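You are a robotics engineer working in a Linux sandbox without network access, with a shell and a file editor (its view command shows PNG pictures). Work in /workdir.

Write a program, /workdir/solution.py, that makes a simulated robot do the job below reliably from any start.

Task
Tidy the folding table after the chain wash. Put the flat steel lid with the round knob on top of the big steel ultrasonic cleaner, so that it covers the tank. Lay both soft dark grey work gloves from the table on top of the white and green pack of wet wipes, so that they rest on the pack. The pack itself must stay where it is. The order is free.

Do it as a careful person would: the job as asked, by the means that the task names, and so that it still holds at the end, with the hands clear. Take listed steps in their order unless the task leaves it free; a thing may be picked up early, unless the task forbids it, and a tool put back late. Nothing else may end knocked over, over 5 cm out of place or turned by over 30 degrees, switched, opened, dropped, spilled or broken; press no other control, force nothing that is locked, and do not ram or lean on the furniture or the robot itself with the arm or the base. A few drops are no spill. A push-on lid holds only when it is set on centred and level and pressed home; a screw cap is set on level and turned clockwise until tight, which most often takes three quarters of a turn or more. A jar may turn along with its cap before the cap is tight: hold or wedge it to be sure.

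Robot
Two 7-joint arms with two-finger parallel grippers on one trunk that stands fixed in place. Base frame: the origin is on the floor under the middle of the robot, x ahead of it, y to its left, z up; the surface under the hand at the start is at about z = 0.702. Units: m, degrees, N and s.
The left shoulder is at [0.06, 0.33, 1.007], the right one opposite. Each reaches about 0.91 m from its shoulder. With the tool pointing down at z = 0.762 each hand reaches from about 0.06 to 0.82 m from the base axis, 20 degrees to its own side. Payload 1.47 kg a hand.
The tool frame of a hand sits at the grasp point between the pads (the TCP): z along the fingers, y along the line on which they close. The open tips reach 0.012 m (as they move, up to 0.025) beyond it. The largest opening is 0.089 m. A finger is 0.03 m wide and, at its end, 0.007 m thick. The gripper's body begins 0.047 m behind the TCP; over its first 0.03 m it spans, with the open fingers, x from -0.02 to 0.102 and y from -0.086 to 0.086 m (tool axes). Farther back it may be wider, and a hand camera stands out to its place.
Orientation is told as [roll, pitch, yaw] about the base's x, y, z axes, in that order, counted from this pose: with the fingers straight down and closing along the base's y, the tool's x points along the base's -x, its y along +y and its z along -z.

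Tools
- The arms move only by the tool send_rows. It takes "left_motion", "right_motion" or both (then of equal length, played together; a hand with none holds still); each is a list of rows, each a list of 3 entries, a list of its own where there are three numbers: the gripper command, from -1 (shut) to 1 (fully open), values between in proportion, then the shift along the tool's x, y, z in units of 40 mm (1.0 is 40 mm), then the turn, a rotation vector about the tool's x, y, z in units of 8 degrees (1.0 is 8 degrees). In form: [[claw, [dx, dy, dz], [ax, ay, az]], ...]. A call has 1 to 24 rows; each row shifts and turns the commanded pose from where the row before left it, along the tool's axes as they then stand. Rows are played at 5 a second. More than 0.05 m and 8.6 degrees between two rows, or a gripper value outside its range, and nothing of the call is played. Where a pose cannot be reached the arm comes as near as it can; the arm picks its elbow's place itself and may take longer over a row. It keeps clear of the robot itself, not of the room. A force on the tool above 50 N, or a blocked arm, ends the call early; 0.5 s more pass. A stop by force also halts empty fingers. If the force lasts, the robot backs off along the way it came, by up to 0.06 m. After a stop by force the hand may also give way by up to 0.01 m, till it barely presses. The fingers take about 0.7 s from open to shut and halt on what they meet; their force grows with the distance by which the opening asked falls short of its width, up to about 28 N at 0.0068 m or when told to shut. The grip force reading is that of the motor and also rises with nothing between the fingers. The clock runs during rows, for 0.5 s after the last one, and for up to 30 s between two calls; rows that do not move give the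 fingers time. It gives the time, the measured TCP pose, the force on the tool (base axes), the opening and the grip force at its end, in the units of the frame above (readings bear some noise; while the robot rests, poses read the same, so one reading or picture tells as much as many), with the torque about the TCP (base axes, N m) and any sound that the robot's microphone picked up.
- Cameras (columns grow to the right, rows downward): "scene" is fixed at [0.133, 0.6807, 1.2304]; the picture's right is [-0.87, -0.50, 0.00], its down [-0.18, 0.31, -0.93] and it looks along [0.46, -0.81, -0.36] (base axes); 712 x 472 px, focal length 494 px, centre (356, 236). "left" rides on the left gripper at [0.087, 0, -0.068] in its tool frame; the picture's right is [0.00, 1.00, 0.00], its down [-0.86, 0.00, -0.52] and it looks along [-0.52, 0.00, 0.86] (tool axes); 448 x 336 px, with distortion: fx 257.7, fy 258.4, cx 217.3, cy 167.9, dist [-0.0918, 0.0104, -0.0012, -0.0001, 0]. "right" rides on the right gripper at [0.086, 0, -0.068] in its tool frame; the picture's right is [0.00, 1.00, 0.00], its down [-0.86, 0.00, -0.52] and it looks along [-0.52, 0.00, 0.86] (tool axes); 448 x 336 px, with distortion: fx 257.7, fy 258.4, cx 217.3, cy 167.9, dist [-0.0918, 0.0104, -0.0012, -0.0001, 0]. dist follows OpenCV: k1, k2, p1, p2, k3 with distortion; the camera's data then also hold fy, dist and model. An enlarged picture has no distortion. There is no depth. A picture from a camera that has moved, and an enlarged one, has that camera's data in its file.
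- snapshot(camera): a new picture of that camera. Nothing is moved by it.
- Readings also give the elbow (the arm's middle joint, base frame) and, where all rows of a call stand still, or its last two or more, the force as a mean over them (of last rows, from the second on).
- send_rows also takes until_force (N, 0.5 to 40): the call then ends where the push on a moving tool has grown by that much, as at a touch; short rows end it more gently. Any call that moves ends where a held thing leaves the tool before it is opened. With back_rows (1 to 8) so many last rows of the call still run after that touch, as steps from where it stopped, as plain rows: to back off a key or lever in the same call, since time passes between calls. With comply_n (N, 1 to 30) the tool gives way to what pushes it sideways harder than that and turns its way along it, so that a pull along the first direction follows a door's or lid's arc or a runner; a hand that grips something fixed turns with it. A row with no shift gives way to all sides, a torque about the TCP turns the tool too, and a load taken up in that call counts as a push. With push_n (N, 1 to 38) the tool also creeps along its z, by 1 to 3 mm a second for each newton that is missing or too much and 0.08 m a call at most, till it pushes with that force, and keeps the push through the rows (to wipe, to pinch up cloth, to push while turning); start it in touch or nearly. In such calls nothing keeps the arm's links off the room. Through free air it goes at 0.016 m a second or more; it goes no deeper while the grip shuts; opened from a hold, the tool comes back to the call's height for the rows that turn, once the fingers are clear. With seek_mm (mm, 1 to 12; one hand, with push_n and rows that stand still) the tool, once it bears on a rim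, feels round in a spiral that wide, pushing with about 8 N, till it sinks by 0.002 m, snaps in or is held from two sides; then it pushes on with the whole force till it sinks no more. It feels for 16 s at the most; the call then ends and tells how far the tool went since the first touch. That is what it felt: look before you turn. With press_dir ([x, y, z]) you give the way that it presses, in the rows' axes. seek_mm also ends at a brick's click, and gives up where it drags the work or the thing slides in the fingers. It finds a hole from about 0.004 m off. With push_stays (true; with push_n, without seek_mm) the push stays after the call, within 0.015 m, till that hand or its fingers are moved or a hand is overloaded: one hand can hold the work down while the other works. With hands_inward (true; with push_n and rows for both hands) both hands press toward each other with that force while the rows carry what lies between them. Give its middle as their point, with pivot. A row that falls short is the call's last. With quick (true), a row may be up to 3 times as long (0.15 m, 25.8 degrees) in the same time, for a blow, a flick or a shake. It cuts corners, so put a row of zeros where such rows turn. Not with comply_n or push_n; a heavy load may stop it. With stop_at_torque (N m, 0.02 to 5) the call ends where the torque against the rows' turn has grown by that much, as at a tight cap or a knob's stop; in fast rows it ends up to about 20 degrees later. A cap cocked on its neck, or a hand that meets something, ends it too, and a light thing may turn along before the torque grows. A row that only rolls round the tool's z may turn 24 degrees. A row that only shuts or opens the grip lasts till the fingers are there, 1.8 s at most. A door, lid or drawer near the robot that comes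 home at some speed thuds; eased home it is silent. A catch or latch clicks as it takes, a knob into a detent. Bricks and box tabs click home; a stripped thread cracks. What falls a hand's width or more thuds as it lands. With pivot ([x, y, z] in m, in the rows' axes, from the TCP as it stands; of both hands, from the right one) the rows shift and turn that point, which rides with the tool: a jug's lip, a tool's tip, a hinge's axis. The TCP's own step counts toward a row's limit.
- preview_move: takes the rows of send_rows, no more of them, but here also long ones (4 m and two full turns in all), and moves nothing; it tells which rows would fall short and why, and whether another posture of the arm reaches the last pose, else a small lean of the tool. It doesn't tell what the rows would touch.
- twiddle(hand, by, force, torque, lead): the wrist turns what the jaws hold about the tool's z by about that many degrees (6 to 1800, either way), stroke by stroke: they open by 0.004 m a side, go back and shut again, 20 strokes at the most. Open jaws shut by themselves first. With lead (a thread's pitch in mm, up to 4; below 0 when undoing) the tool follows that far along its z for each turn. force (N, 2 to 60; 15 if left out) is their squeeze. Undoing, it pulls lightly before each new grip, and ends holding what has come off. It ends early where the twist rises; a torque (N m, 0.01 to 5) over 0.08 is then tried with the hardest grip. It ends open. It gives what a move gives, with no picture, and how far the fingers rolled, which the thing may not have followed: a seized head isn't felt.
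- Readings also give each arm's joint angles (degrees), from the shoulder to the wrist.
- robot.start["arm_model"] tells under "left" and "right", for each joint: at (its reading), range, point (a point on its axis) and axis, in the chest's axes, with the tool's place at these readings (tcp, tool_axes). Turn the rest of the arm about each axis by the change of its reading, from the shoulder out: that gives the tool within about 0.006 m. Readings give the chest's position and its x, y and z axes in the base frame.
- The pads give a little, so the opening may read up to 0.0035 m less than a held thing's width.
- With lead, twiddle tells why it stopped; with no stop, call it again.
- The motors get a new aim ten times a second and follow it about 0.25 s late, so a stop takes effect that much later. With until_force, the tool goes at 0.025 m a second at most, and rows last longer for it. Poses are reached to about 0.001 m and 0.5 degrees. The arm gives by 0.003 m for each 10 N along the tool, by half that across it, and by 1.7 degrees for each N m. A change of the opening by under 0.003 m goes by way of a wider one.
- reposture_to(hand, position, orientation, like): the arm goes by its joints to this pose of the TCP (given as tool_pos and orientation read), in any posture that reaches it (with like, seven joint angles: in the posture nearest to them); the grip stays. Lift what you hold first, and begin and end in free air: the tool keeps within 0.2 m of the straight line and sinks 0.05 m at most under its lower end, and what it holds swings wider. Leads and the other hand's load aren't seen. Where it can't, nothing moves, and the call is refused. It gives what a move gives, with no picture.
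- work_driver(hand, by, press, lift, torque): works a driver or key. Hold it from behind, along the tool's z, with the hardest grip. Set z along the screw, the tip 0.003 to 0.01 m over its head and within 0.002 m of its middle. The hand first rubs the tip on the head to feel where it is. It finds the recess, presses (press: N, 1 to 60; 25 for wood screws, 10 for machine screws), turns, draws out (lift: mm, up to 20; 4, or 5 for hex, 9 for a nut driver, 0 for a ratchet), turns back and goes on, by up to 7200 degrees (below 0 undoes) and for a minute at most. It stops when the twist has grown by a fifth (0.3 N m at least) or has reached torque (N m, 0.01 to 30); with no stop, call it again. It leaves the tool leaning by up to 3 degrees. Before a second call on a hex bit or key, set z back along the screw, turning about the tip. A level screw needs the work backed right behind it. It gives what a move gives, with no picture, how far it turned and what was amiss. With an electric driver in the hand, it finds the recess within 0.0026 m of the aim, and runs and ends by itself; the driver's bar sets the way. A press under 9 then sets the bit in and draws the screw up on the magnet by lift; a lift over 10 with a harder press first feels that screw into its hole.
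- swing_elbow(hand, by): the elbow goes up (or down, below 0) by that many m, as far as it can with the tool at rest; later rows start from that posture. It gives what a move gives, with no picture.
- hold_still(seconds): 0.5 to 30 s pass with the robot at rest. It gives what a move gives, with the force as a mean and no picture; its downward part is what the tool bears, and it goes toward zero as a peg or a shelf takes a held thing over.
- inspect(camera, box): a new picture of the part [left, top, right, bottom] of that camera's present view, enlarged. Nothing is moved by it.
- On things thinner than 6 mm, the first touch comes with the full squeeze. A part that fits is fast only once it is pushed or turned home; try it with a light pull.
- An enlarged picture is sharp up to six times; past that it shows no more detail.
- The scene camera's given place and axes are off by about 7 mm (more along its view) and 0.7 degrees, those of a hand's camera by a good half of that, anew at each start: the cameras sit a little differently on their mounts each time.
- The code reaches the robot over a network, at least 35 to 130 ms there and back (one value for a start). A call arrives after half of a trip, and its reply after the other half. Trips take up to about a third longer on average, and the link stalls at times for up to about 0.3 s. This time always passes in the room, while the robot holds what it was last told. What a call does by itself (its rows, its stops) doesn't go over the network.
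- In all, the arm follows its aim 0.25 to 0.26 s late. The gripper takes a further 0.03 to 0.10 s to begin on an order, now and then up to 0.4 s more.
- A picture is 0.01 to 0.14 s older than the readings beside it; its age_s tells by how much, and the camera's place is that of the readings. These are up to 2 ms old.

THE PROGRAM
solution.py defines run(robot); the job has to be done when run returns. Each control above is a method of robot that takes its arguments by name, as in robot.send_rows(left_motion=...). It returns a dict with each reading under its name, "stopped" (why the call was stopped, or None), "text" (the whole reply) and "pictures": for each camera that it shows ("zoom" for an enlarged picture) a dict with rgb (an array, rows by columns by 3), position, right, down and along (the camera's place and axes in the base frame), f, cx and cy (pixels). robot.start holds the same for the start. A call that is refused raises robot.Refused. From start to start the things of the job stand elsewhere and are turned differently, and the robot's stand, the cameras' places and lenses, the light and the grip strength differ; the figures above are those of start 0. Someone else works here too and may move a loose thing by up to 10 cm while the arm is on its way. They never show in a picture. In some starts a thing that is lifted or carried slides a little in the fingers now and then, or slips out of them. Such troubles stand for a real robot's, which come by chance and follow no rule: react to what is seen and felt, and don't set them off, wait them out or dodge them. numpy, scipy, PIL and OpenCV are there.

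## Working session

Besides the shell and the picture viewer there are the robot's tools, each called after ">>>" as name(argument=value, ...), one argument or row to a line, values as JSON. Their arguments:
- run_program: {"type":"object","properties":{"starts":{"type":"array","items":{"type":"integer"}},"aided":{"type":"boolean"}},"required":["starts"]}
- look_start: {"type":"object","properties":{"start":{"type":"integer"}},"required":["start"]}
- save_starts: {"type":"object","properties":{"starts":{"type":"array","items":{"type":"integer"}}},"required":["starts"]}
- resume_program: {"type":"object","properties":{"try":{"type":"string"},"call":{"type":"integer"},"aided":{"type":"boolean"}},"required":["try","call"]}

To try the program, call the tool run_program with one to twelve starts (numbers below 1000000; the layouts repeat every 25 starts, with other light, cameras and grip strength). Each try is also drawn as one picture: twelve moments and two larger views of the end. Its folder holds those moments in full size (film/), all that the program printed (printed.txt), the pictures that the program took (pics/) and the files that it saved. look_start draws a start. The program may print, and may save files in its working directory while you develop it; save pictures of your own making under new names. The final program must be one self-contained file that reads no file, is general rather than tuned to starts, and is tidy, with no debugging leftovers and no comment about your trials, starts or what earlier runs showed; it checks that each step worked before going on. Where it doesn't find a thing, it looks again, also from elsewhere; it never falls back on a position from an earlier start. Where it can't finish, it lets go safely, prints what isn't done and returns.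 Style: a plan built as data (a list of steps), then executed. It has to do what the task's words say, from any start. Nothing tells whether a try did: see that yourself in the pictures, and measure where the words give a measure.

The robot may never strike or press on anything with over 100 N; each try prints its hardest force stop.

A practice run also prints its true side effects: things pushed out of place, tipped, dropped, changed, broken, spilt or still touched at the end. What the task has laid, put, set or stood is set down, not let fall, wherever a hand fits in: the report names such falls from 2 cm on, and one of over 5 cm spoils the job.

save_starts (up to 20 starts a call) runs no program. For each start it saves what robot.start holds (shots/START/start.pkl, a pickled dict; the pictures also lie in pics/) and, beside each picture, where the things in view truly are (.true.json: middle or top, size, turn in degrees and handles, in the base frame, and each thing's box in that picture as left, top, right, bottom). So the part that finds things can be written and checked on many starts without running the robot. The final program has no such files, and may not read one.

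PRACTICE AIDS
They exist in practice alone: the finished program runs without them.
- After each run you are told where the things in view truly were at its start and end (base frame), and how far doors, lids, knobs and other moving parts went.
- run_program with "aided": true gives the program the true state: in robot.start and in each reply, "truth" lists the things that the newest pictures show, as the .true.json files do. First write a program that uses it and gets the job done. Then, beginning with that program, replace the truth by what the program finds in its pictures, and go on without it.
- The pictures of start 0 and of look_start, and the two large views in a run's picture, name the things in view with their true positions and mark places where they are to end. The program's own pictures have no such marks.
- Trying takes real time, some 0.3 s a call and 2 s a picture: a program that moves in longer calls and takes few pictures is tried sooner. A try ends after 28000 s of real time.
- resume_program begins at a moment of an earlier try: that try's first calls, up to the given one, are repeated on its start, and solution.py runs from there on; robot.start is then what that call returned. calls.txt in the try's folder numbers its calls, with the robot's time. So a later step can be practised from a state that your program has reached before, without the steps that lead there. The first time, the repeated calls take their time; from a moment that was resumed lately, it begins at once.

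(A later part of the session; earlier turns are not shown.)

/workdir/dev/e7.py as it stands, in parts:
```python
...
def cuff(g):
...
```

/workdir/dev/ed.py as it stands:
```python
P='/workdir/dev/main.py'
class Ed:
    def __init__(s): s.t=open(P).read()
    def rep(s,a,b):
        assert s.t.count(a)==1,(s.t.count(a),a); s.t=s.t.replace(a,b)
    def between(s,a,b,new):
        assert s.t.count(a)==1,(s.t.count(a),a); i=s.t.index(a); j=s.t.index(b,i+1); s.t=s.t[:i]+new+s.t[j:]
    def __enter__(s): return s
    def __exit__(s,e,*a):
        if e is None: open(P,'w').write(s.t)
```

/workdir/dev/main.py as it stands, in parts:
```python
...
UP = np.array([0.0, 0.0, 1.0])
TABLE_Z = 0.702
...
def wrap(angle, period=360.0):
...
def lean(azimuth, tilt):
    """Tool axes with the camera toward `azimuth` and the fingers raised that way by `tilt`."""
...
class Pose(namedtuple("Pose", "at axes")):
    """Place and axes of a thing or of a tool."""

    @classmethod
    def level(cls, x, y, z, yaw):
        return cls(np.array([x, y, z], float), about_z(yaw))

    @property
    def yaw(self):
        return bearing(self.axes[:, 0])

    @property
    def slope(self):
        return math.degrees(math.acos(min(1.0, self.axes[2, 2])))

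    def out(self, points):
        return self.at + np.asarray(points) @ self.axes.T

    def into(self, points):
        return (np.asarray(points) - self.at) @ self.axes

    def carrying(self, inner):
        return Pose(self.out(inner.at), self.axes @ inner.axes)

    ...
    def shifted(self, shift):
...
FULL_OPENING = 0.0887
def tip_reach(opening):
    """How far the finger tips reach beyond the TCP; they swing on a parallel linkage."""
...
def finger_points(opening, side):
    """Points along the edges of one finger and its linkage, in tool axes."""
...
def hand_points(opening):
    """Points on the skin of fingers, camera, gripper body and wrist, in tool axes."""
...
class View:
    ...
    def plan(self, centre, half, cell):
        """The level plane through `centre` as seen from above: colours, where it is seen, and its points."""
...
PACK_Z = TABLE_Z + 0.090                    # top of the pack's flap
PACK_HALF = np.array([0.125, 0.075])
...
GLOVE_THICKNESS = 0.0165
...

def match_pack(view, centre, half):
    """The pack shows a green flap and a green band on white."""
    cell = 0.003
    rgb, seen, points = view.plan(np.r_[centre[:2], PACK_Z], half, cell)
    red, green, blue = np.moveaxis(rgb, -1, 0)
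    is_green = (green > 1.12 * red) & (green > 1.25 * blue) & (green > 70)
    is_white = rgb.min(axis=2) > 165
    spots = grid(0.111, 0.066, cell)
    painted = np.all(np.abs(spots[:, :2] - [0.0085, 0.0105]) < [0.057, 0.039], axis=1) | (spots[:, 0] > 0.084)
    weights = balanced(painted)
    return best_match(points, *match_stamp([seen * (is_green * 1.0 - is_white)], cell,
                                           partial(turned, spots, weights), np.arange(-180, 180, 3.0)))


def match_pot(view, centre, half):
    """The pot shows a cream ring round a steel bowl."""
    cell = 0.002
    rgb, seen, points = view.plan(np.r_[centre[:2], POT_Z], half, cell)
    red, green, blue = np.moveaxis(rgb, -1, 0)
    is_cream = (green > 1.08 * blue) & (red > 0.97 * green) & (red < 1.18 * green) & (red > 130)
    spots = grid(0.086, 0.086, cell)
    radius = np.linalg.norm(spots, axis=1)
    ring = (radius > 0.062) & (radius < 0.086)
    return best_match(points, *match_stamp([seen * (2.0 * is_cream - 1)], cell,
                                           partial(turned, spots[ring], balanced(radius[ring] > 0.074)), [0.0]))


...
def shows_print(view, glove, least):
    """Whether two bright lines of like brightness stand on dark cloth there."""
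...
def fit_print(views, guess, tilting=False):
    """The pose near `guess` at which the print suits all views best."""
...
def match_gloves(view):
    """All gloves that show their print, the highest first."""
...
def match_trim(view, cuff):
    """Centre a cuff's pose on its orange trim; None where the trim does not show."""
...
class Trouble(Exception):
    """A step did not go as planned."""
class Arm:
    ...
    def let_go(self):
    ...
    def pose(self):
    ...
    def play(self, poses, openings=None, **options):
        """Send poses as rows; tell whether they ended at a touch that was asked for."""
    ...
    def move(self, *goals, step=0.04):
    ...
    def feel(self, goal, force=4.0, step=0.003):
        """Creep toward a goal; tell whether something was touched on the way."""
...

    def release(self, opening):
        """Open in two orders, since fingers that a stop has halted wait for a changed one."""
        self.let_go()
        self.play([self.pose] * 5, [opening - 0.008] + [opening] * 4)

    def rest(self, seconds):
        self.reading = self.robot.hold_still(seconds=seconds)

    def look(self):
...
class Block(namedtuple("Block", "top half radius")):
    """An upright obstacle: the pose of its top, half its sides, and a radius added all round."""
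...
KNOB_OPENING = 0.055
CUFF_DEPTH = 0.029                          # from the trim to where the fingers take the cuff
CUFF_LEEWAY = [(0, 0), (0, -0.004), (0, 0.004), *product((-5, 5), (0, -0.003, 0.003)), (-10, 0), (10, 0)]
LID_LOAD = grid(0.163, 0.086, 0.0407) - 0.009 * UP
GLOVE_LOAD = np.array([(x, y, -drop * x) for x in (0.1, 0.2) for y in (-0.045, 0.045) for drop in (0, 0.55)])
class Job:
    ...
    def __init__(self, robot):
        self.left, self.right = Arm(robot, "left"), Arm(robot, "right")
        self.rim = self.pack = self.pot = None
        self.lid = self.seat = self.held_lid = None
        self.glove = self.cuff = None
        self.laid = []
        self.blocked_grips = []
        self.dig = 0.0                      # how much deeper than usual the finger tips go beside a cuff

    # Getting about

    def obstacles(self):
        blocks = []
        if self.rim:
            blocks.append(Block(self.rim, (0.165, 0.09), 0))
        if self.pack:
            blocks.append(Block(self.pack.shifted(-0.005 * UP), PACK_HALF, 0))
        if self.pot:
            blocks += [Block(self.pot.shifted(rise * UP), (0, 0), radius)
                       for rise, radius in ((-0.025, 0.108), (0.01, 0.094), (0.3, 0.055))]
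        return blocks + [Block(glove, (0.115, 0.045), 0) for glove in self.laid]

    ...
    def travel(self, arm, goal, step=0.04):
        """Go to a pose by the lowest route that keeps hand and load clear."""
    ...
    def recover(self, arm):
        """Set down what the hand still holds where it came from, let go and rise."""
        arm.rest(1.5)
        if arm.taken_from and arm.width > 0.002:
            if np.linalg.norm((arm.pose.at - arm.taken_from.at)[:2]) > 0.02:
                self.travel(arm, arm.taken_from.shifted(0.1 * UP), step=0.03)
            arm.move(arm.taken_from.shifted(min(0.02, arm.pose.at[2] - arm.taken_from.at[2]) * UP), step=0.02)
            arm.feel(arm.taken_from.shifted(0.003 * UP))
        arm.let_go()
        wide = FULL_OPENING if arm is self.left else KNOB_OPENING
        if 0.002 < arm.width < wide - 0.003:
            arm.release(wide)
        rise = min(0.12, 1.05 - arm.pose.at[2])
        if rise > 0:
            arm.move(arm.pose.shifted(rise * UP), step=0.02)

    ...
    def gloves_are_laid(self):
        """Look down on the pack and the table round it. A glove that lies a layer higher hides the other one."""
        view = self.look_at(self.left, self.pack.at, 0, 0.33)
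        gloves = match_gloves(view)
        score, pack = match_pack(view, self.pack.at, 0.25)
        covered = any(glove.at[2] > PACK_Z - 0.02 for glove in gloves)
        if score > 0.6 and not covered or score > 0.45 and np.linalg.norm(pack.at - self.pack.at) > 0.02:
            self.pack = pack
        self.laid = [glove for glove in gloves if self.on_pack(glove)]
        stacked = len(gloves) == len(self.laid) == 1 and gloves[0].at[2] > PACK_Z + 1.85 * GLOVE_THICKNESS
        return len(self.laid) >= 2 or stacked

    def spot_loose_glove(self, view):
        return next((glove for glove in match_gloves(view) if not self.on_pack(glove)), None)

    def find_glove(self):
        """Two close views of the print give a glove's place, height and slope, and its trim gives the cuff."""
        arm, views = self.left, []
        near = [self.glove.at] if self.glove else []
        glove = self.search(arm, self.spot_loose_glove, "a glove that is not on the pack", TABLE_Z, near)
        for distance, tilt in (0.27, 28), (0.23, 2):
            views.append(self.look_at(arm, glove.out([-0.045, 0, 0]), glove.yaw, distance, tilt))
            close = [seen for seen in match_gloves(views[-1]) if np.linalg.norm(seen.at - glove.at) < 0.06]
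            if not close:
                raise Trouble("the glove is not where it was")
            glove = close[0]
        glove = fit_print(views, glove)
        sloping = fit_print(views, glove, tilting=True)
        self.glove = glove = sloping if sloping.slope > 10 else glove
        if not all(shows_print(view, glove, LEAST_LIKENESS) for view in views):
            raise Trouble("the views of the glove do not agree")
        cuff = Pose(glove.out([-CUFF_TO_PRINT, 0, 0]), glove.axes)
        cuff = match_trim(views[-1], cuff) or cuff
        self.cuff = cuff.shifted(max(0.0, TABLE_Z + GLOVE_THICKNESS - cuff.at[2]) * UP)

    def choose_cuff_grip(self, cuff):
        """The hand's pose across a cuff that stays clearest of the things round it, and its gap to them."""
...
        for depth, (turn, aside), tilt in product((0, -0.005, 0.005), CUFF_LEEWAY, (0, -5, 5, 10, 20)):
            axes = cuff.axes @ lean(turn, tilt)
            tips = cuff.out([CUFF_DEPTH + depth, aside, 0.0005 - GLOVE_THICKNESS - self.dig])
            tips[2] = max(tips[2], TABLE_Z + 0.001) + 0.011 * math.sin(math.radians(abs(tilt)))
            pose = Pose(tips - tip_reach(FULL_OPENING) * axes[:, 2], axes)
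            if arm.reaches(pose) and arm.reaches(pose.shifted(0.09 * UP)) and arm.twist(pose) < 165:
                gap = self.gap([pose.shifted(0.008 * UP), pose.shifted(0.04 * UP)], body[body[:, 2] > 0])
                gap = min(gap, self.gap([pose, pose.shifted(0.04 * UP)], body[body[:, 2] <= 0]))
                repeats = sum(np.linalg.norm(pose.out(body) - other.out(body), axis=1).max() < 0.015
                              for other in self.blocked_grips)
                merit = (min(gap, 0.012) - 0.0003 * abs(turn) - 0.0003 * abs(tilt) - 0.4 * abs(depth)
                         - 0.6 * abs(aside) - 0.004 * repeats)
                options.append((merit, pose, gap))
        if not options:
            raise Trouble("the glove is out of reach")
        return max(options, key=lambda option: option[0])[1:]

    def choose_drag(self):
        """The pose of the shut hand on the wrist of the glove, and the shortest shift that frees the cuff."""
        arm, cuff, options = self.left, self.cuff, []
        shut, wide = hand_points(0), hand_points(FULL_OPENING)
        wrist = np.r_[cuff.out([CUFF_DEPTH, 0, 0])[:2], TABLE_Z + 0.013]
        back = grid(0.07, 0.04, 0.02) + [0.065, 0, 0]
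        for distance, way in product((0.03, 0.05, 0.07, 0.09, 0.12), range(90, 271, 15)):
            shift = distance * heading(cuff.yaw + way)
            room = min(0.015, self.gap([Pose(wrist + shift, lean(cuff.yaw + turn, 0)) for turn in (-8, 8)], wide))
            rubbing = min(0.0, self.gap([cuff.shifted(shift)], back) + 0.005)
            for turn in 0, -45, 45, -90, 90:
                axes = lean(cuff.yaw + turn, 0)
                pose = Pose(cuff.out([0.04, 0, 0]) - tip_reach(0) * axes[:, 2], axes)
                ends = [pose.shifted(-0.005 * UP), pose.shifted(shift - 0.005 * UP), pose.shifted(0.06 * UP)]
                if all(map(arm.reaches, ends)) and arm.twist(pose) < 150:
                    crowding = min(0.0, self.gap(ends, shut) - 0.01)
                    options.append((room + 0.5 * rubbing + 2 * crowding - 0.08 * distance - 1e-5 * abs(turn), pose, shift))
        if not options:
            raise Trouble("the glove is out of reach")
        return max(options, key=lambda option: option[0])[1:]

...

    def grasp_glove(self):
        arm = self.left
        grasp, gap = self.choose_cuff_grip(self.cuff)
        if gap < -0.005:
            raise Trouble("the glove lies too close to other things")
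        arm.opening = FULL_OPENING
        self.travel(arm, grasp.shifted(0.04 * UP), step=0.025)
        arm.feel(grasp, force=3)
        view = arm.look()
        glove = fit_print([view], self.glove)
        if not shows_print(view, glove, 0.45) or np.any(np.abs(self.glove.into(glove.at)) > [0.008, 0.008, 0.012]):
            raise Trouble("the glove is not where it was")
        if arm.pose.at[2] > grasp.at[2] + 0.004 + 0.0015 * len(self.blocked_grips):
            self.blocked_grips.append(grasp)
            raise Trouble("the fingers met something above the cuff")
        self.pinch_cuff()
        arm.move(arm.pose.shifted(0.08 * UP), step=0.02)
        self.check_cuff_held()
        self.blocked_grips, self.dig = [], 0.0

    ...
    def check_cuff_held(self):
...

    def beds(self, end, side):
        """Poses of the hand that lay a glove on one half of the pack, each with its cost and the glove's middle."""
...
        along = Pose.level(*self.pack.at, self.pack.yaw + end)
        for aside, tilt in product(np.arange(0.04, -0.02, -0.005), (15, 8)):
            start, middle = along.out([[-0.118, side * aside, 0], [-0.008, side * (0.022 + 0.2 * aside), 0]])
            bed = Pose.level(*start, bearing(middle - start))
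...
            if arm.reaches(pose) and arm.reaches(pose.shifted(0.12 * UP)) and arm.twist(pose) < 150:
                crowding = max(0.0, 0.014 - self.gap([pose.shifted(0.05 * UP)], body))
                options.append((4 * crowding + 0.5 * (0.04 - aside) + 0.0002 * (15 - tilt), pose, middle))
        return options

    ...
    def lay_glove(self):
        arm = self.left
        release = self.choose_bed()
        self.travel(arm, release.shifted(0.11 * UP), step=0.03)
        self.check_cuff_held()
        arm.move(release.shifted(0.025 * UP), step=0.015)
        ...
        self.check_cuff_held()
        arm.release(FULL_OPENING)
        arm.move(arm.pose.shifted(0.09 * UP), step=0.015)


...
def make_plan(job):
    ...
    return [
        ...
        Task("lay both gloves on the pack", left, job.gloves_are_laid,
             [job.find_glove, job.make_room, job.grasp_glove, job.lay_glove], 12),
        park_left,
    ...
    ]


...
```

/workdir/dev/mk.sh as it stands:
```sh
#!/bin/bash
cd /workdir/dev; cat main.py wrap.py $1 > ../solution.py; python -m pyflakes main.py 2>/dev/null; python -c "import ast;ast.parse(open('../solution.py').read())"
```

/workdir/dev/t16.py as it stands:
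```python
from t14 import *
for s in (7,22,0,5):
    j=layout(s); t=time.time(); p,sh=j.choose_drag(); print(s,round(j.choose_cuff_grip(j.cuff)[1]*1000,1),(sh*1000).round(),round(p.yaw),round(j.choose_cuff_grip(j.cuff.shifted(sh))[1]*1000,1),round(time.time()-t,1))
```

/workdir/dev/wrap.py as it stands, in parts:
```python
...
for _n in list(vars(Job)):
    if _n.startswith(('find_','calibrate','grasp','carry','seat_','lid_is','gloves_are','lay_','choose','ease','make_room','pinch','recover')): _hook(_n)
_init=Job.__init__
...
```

```bash
cd /workdir/dev; cp main.py main_v3.py; python - <<'E'
from ed import Ed
with Ed() as e:
    e.rep('''def match_pack(view, centre, half):''','''def is_green(rgb):
    red, green, blue = np.moveaxis(rgb, -1, 0)
    return (green > 1.12 * red) & (green > 1.25 * blue) & (green > 60)


def match_pack(view, centre, half):''')
    e.rep('''    red, green, blue = np.moveaxis(rgb, -1, 0)
    is_green = (green > 1.12 * red) & (green > 1.25 * blue) & (green > 70)
    is_white''','''    is_white''')
    e.rep("[seen * (is_green * 1.0 - is_white)]","[seen * (is_green(rgb) * 1.0 - is_white)]")
    e.rep('''def match_pot(view, centre, half):''','''def covered_share(view, pack):
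    """How much of the pack's top is hidden under something dark; one glove hides a good half of it."""
    rgb, seen, points = view.plan(pack.at + 0.008 * UP, 0.15, 0.003)
    top = rgb[seen & np.all(np.abs(pack.into(points)[..., :2]) < PACK_HALF - 0.008, axis=2)]
    return np.sum((top.mean(axis=1) < 135) & ~is_green(top)) / max(len(top), 1)


def match_pot(view, centre, half):''')
    e.rep('''    @property
    def width(self):
        return self.reading[self.side + "_gripper_width"]
''','''    @property
    def width(self):
        return self.reading[self.side + "_gripper_width"]

    @property
    def lift(self):
        """The force with which something pushes the tool up."""
        return self.reading[self.side + "_ft_force"][2]
''')
    e.between('''    def release(self, opening):''','''    def rest(''','''    def release(self, opening):
        """Open gently, so that what was squeezed does not spring away."""
        self.let_go()
        count = max(2, int((opening - self.width) / 0.01))
        openings = np.linspace(self.width, opening, count + 1)[1:].tolist() + [opening] * 2
        self.play([self.pose] * len(openings), openings)

''')
    e.between('''CUFF_DEPTH =''','''LID_LOAD''','''CUFF_DEPTH = 0.036                          # from the trim to where the fingers take the cuff
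CUFF_LEEWAY = [(0, 0), (0, -0.003), (0, 0.003), (-4, 0), (4, 0)]    # turn of the hand and its shift aside
FOLDED_CUFF = (0.0095, 0.0168)              # opening at which the fingers hold a cuff that has arched up
''')
    e.between('''        self.glove = self.cuff = None''','''
    # Getting about''','''        self.glove = self.cuff = None
        self.laid, self.beside = [], []
        self.blocked_grips = []
        self.skew = 0.0                     # of the hand against the glove that it holds
        self.sway = -1                      # the side toward which the next pinch sweeps, if both are free
''')
    e.rep('''        return blocks + [Block(glove, (0.115, 0.045), 0) for glove in self.laid]''','''        return blocks + [Block(glove, (0.11, 0.042), 0) for glove in self.laid + self.beside]''')
    e.between('''            arm.move(arm.taken_from.shifted(min(0.02''','''        arm.let_go()
        wide''','''            arm.move(arm.taken_from.shifted(min(0.06, arm.pose.at[2] - arm.taken_from.at[2]) * UP), step=0.02)
            arm.feel(arm.taken_from.shifted(0.003 * UP), force=3.5)
''')
    e.between('''        stacked = len(gloves)''','''
    def spot_loose''','''        if len(gloves) == len(self.laid) == 1:
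            return gloves[0].at[2] > PACK_Z + 1.85 * GLOVE_THICKNESS or covered_share(view, self.pack) > 0.7
        return len(self.laid) >= 2
''')
    e.rep('''"""Look down on the pack and the table round it. A glove that lies a layer higher hides the other one."""''','''"""Look down on the pack and the table round it. One glove may hide the other's print."""''')
    e.rep('''            close = [seen for seen in match_gloves(views[-1]) if np.linalg.norm(seen.at - glove.at) < 0.06]
''','''            gloves = match_gloves(views[-1])
            close = [seen for seen in gloves if np.linalg.norm(seen.at - glove.at) < 0.06]
''')
    e.rep('''            glove = close[0]
''','''            glove = close[0]
        self.beside = [other for other in gloves if other is not glove and other.at[2] > glove.at[2] - 0.008]
''')
    e.rep('''        self.cuff = cuff.shifted(max(0.0, TABLE_Z + GLOVE_THICKNESS - cuff.at[2]) * UP)
''','''        self.cuff = cuff
''')
    e.rep('''        cuff = match_trim(views[-1], cuff) or cuff
        self.cuff = cuff
''','''        self.cuff = match_trim(views[-1], cuff) or cuff
''')
    e.between('''        for depth, (turn, aside), tilt in product(''','''            pose = Pose(tips -''','''        for depth, (turn, aside), tilt in product((0, -0.004, 0.004), CUFF_LEEWAY, (0, -5, 4)):
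            axes = cuff.axes @ lean(turn, tilt)
            tips = cuff.out([CUFF_DEPTH + depth, aside, -GLOVE_THICKNESS])
            tips[2] = max(tips[2], TABLE_Z) + 0.014 * math.sin(math.radians(abs(tilt)))
''')
    e.rep('''(min(gap, 0.012) - 0.0003 * abs(turn) - 0.0003 * abs(tilt) - 0.4 * abs(depth)
                         - 0.6 * abs(aside) - 0.004 * repeats)''','''(min(gap, 0.007) - 0.0006 * abs(turn) - 0.0003 * abs(tilt) - 0.4 * abs(depth)
                         - 0.6 * abs(aside) - 0.004 * repeats)''')
    e.rep('''            rubbing = min(0.0, self.gap([cuff.shifted(shift)], back) + 0.005)
''','''            rubbing = min(0.0, self.gap([cuff.shifted(shift)], back) + 0.005)
            straying = max(0.0, np.linalg.norm((self.glove.at + shift - self.rim.at)[:2]) - 0.4)
            merit = room + 0.5 * rubbing - 0.2 * straying - 0.08 * distance
''')
    e.rep("(room + 0.5 * rubbing + 2 * crowding - 0.08 * distance - 1e-5 * abs(turn), pose, shift)","(merit + 2 * crowding - 1e-5 * abs(turn), pose, shift)")
    e.rep("cuff.out([0.04, 0, 0]) - tip_reach(0)","cuff.out([0.05, 0, 0]) - tip_reach(0)")
    e.between('''    def grasp_glove(self):''','''    def beds(''','''    def straddle_cuff(self):
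        """Lower the open fingers to both sides of the cuff. From there the print gives its height exactly."""
        arm = self.left
        grasp, gap = self.choose_cuff_grip(self.cuff)
        if gap < -0.005:
            raise Trouble("the glove lies too close to other things")
        arm.opening = FULL_OPENING
        self.travel(arm, grasp.shifted(0.04 * UP), step=0.025)
        arm.feel(grasp.shifted(0.007 * UP), force=2.5)
        view = arm.look()
        glove = fit_print([view], self.glove)
        shift = glove.at - self.glove.at
        if not shows_print(view, glove, 0.45) or np.any(np.abs(shift) > [0.007, 0.007, 0.011]):
            raise Trouble("the glove is not where it was")
        bottom = self.cuff.out([CUFF_DEPTH, 0, -GLOVE_THICKNESS])[2]
        on_table = bottom + shift[2] < TABLE_Z + 0.005
        goal = grasp.shifted(((TABLE_Z if on_table else bottom + shift[2]) - max(bottom, TABLE_Z)) * UP)
        arm.feel(goal.shifted(-0.004 * on_table * UP), force=2.5, step=0.0015)
        if arm.pose.at[2] > goal.at[2] + 0.004 + 0.001 * len(self.blocked_grips):
            self.blocked_grips.append(grasp)
            raise Trouble("the fingers met something above the cuff")
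        self.skew = wrap(grasp.yaw - glove.yaw)

    def choose_sweep(self):
        """How far the hand moves aside as it shuts: one finger rests, the other sweeps the cuff away from things."""
        start, options = self.left.pose, []
        rooms = [min(0.06, self.gap([start.shifted(-GLOVE_THICKNESS * UP)], finger_points(FULL_OPENING, side)))
                 for side in (-1, 1)]
        side = np.sign(rooms[1] - rooms[0] + 0.01 * self.sway)
        for share in 1.0, 0.75, 0.5, 0.25, 0.0:
            end = start.shifted(start.axes @ [0, 0.038 * side * share, -0.02])
            options.append((min(0.005, self.gap([end], hand_points(0.012))) + 0.001 * share, side * share))
        return max(options)[1]

    def pinch_cuff(self):
        """Shut the fingers with their tips level. The grip is sound if the cuff arches up between the pads."""
        arm = self.left
        start, sweep = arm.pose, self.choose_sweep()
        openings = [0.08, 0.072, 0.064, 0.056, 0.046, 0.035, 0.024, 0.012, 0, 0, 0]
        arm.play([start.shifted(start.axes @ [0, sweep * (FULL_OPENING - max(opening, 0.012)) / 2,
                                              tip_reach(FULL_OPENING) - tip_reach(opening)])
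                  for opening in openings], openings)
        if not FOLDED_CUFF[0] < arm.width < FOLDED_CUFF[1] or arm.lift > 9:
            self.sway *= -1
            raise Trouble("the cuff has not arched up between the fingers")
        arm.taken_from, arm.load = arm.pose, GLOVE_LOAD @ lean(0, 8)

    def lift_glove(self):
        arm = self.left
        for rise in 0.025, 0.055:
            arm.move(arm.pose.shifted(rise * UP), step=0.018)
            if arm.width < 0.007:
                raise Trouble("the cuff is sliding out of the fingers")
        self.blocked_grips, self.beside = [], []

''')
    e.rep("pose = Pose(bed.out([CUFF_DEPTH - 0.004, 0, 0.0265]), lean(bed.yaw, tilt))","pose = Pose(bed.out([CUFF_DEPTH - 0.004, 0, 0.0265]), lean(bed.yaw + self.skew, tilt))")
    e.between('''        self.check_cuff_held()
        arm.move(release.shifted(0.025''','''        arm.release(FULL_OPENING)
        arm.move(arm.pose.shifted(0.09''','''        arm.move(release.shifted(0.05 * UP), step=0.02)
        if arm.feel(release, force=2.5):
            arm.move(arm.pose.shifted(0.004 * UP), step=0.002)
        if arm.width < 0.002:
            raise Trouble("the cuff has slipped out of the fingers")
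''')
    e.rep("[job.find_glove, job.make_room, job.grasp_glove, job.lay_glove], 12)","[job.find_glove, job.make_room, job.straddle_cuff, job.pinch_cuff, job.lift_glove, job.lay_glove], 14)")
E
sed -i "s/'make_room','pinch','recover'/'make_room','pinch','recover','straddle','lift_'/" wrap.py; sed -i 's/pinch_cuff\x27 in l and l.startswith/pinch_cuff\x27 in l and l.startswith/' pin.py
./mk.sh; python t14.py | cut -c1-75; python t16.py
```

```text
0 pack [-0.21  0.02] 100 knob 30 cuff gap 6 -4 4 [31.  0.] [(-81,-29,15,18,
1 pack [-0.27  0.07] 174 knob 16 cuff gap 6 -4 4 [31.  0.] [(-1,37,15,55,5,
2 pack [-0.2   0.01] -88 knob 16 cuff gap 6 -4 4 [31.  0.] [(81,6,8,16,4,(0
3 pack [-0.37 -0.  ] -7 knob 16 cuff gap 6 -4 4 [31.  0.] [(-2,-37,15,55,5,
4 pack [-0.42  0.01] 8 knob 40 cuff gap 6 -4 4 [31.  0.] [(13,-37,15,55,5,(
5 pack [-0.26  0.02] 92 knob 20 cuff gap 6 -4 4 [31.  0.] [(97,-37,15,41,4,
6 pack [-0.3   0.04] -18 knob 16 cuff gap 6 -4 4 [31.  0.] [(-13,-37,15,55,
7 pack [-0.38  0.1 ] -101 knob 16 cuff gap -6 -4 0 [40. -0.] [(84,37,15,55,
8 pack [-0.4   0.09] 113 knob 24 cuff gap 6 -4 4 [31.  0.] [(-62,37,15,55,5
9 pack [-0.28 -0.01] -6 knob 16 cuff gap 6 -4 4 [31.  0.] [(-1,-37,15,55,5,
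10 pack [-0.38  0.01] -138 knob 16 cuff gap 6 -4 4 [31.  0.] [(47,37,15,55,
11 pack [-0.41 -0.06] 90 knob 20 cuff gap 6 -4 4 [31.  0.] [(-85,37,15,55,5
12 pack [-0.32 -0.01] -161 knob 16 cuff gap 6 -4 4 [31.  0.] [(24,37,15,55,
13 pack [-0.42 -0.01] 98 knob 30 cuff gap 6 -4 4 [31.  0.] [(-77,37,15,55,5
14 pack [-0.4   0.13] -77 knob 16 cuff gap 6 -4 4 [31.  0.] [(-72,-37,15,55
15 pack [-0.2   0.01] -88 knob 16 cuff gap 6 -4 4 [31.  0.] [(81,6,8,16,4,(
16 pack [-0.26  0.01] -34 knob 16 cuff gap 6 -4 4 [31.  0.] [(-29,-37,15,55
17 pack [-0.3   0.01] 176 knob 24 cuff gap 6 -4 4 [31.  0.] [(1,37,15,55,5,
18 pack [-0.36 -0.03] 6 knob 16 cuff gap 6 -4 4 [31.  0.] [(11,-37,15,55,5,
19 pack [-0.2   0.01] -88 knob 16 cuff gap 6 -4 4 [31.  0.] [(81,6,8,16,4,(
20 pack [-0.25  0.04] -2 knob 16 cuff gap 6 -4 4 [31.  0.] [(3,-37,15,55,5,
21 pack [-0.37  0.01] -162 knob 16 cuff gap 6 -4 4 [31.  0.] [(23,37,15,55,
22 pack [-0.38  0.07] 85 knob 24 cuff gap 2 -4 4 [35.  0.] [(90,-37,15,55,1
23 pack [-0.26  0.01] -146 knob 16 cuff gap 6 -4 4 [31.  0.] [(39,37,15,55,
24 pack [-0.42  0.11] 144 knob 30 cuff gap 6 -4 4 [31.  0.] [(-31,37,15,55,Traceback (most recent call last):
  File "/workdir/dev/t16.py", line 3, in <module>
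    j=layout(s); t=time.time(); p,sh=j.choose_drag(); print(s,round(j.choose_cuff_grip(j.cuff)[1]*1000,1),(sh*1000).round(),round(p.yaw),round(j.choose_cuff_grip(j.cuff.shifted(sh))[1]*1000,1),round(time.time()-t,1))
                                     ~~~~~~~~~~~~~^^
  File "/workdir/dev/main.py", line 943, in choose_drag
    straying = max(0.0, np.linalg.norm((self.glove.at + shift - self.rim.at)[:2]) - 0.4)
                                        ^^^^^^^^^^^^^
AttributeError: 'NoneType' object has no attribute 'at'
```

```bash
cd /workdir/dev; python - <<'E'
from ed import Ed
with Ed() as e:
    e.rep('''        """The hand's pose across a cuff that stays clearest of the things round it, and its gap to them."""
        arm, body, options = self.left, hand_points(FULL_OPENING), []
        for depth, (turn, aside), tilt in product((0, -0.004, 0.004), CUFF_LEEWAY, (0, -5, 4)):''','''        """The hand's pose across a cuff that stays clearest of the things round it, and its gap to them.

        On the bare table the front corners of the finger tips must get right down, or the cuff will not arch up.
        """
        arm, body, options = self.left, hand_points(FULL_OPENING), []
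        on_table = cuff.at[2] < TABLE_Z + 1.4 * GLOVE_THICKNESS
        depths, tilts = ((0, 0.004), (0, -5)) if on_table else ((0, -0.003, -0.006), (0, -5, 5, 9))
        for depth, (turn, aside), tilt in product(depths, CUFF_LEEWAY, tilts):''')
    e.rep("(self.glove.at + shift - self.rim.at)[:2]) - 0.4)","(cuff.out([0.1, 0, 0]) + shift - self.rim.at)[:2]) - 0.4)")
E
./mk.sh; python t14.py | cut -c1-60 | sed -n '1,8p;23p'; python t16.py
```

```text
0 pack [-0.21  0.02] 100 knob 30 cuff gap 6 0 9 [31. -0.] [(
1 pack [-0.27  0.07] 174 knob 16 cuff gap 6 0 9 [31. -0.] [(
2 pack [-0.2   0.01] -88 knob 16 cuff gap 6 0 9 [31. -0.] [(
3 pack [-0.37 -0.  ] -7 knob 16 cuff gap 6 0 9 [31. -0.] [(-
4 pack [-0.42  0.01] 8 knob 40 cuff gap 6 0 9 [31. -0.] [(13
5 pack [-0.26  0.02] 92 knob 20 cuff gap 6 0 9 [31. -0.] [(9
6 pack [-0.3   0.04] -18 knob 16 cuff gap 6 0 9 [31. -0.] [(
7 pack [-0.38  0.1 ] -101 knob 16 cuff gap -7 -4 -5 [37. -0.
22 pack [-0.38  0.07] 85 knob 24 cuff gap 1 -4 0 [33.  0.] [
7 -7.1 [  14. -119.    0.] 82 11.3 0.6
22 1.3 [  14. -119.    0.] 82 15.6 0.6
0 6.1 [-49.   7.   0.] 82 25.5 0.6
5 6.1 [-30.  -3.   0.] 82 18.8 0.6
```

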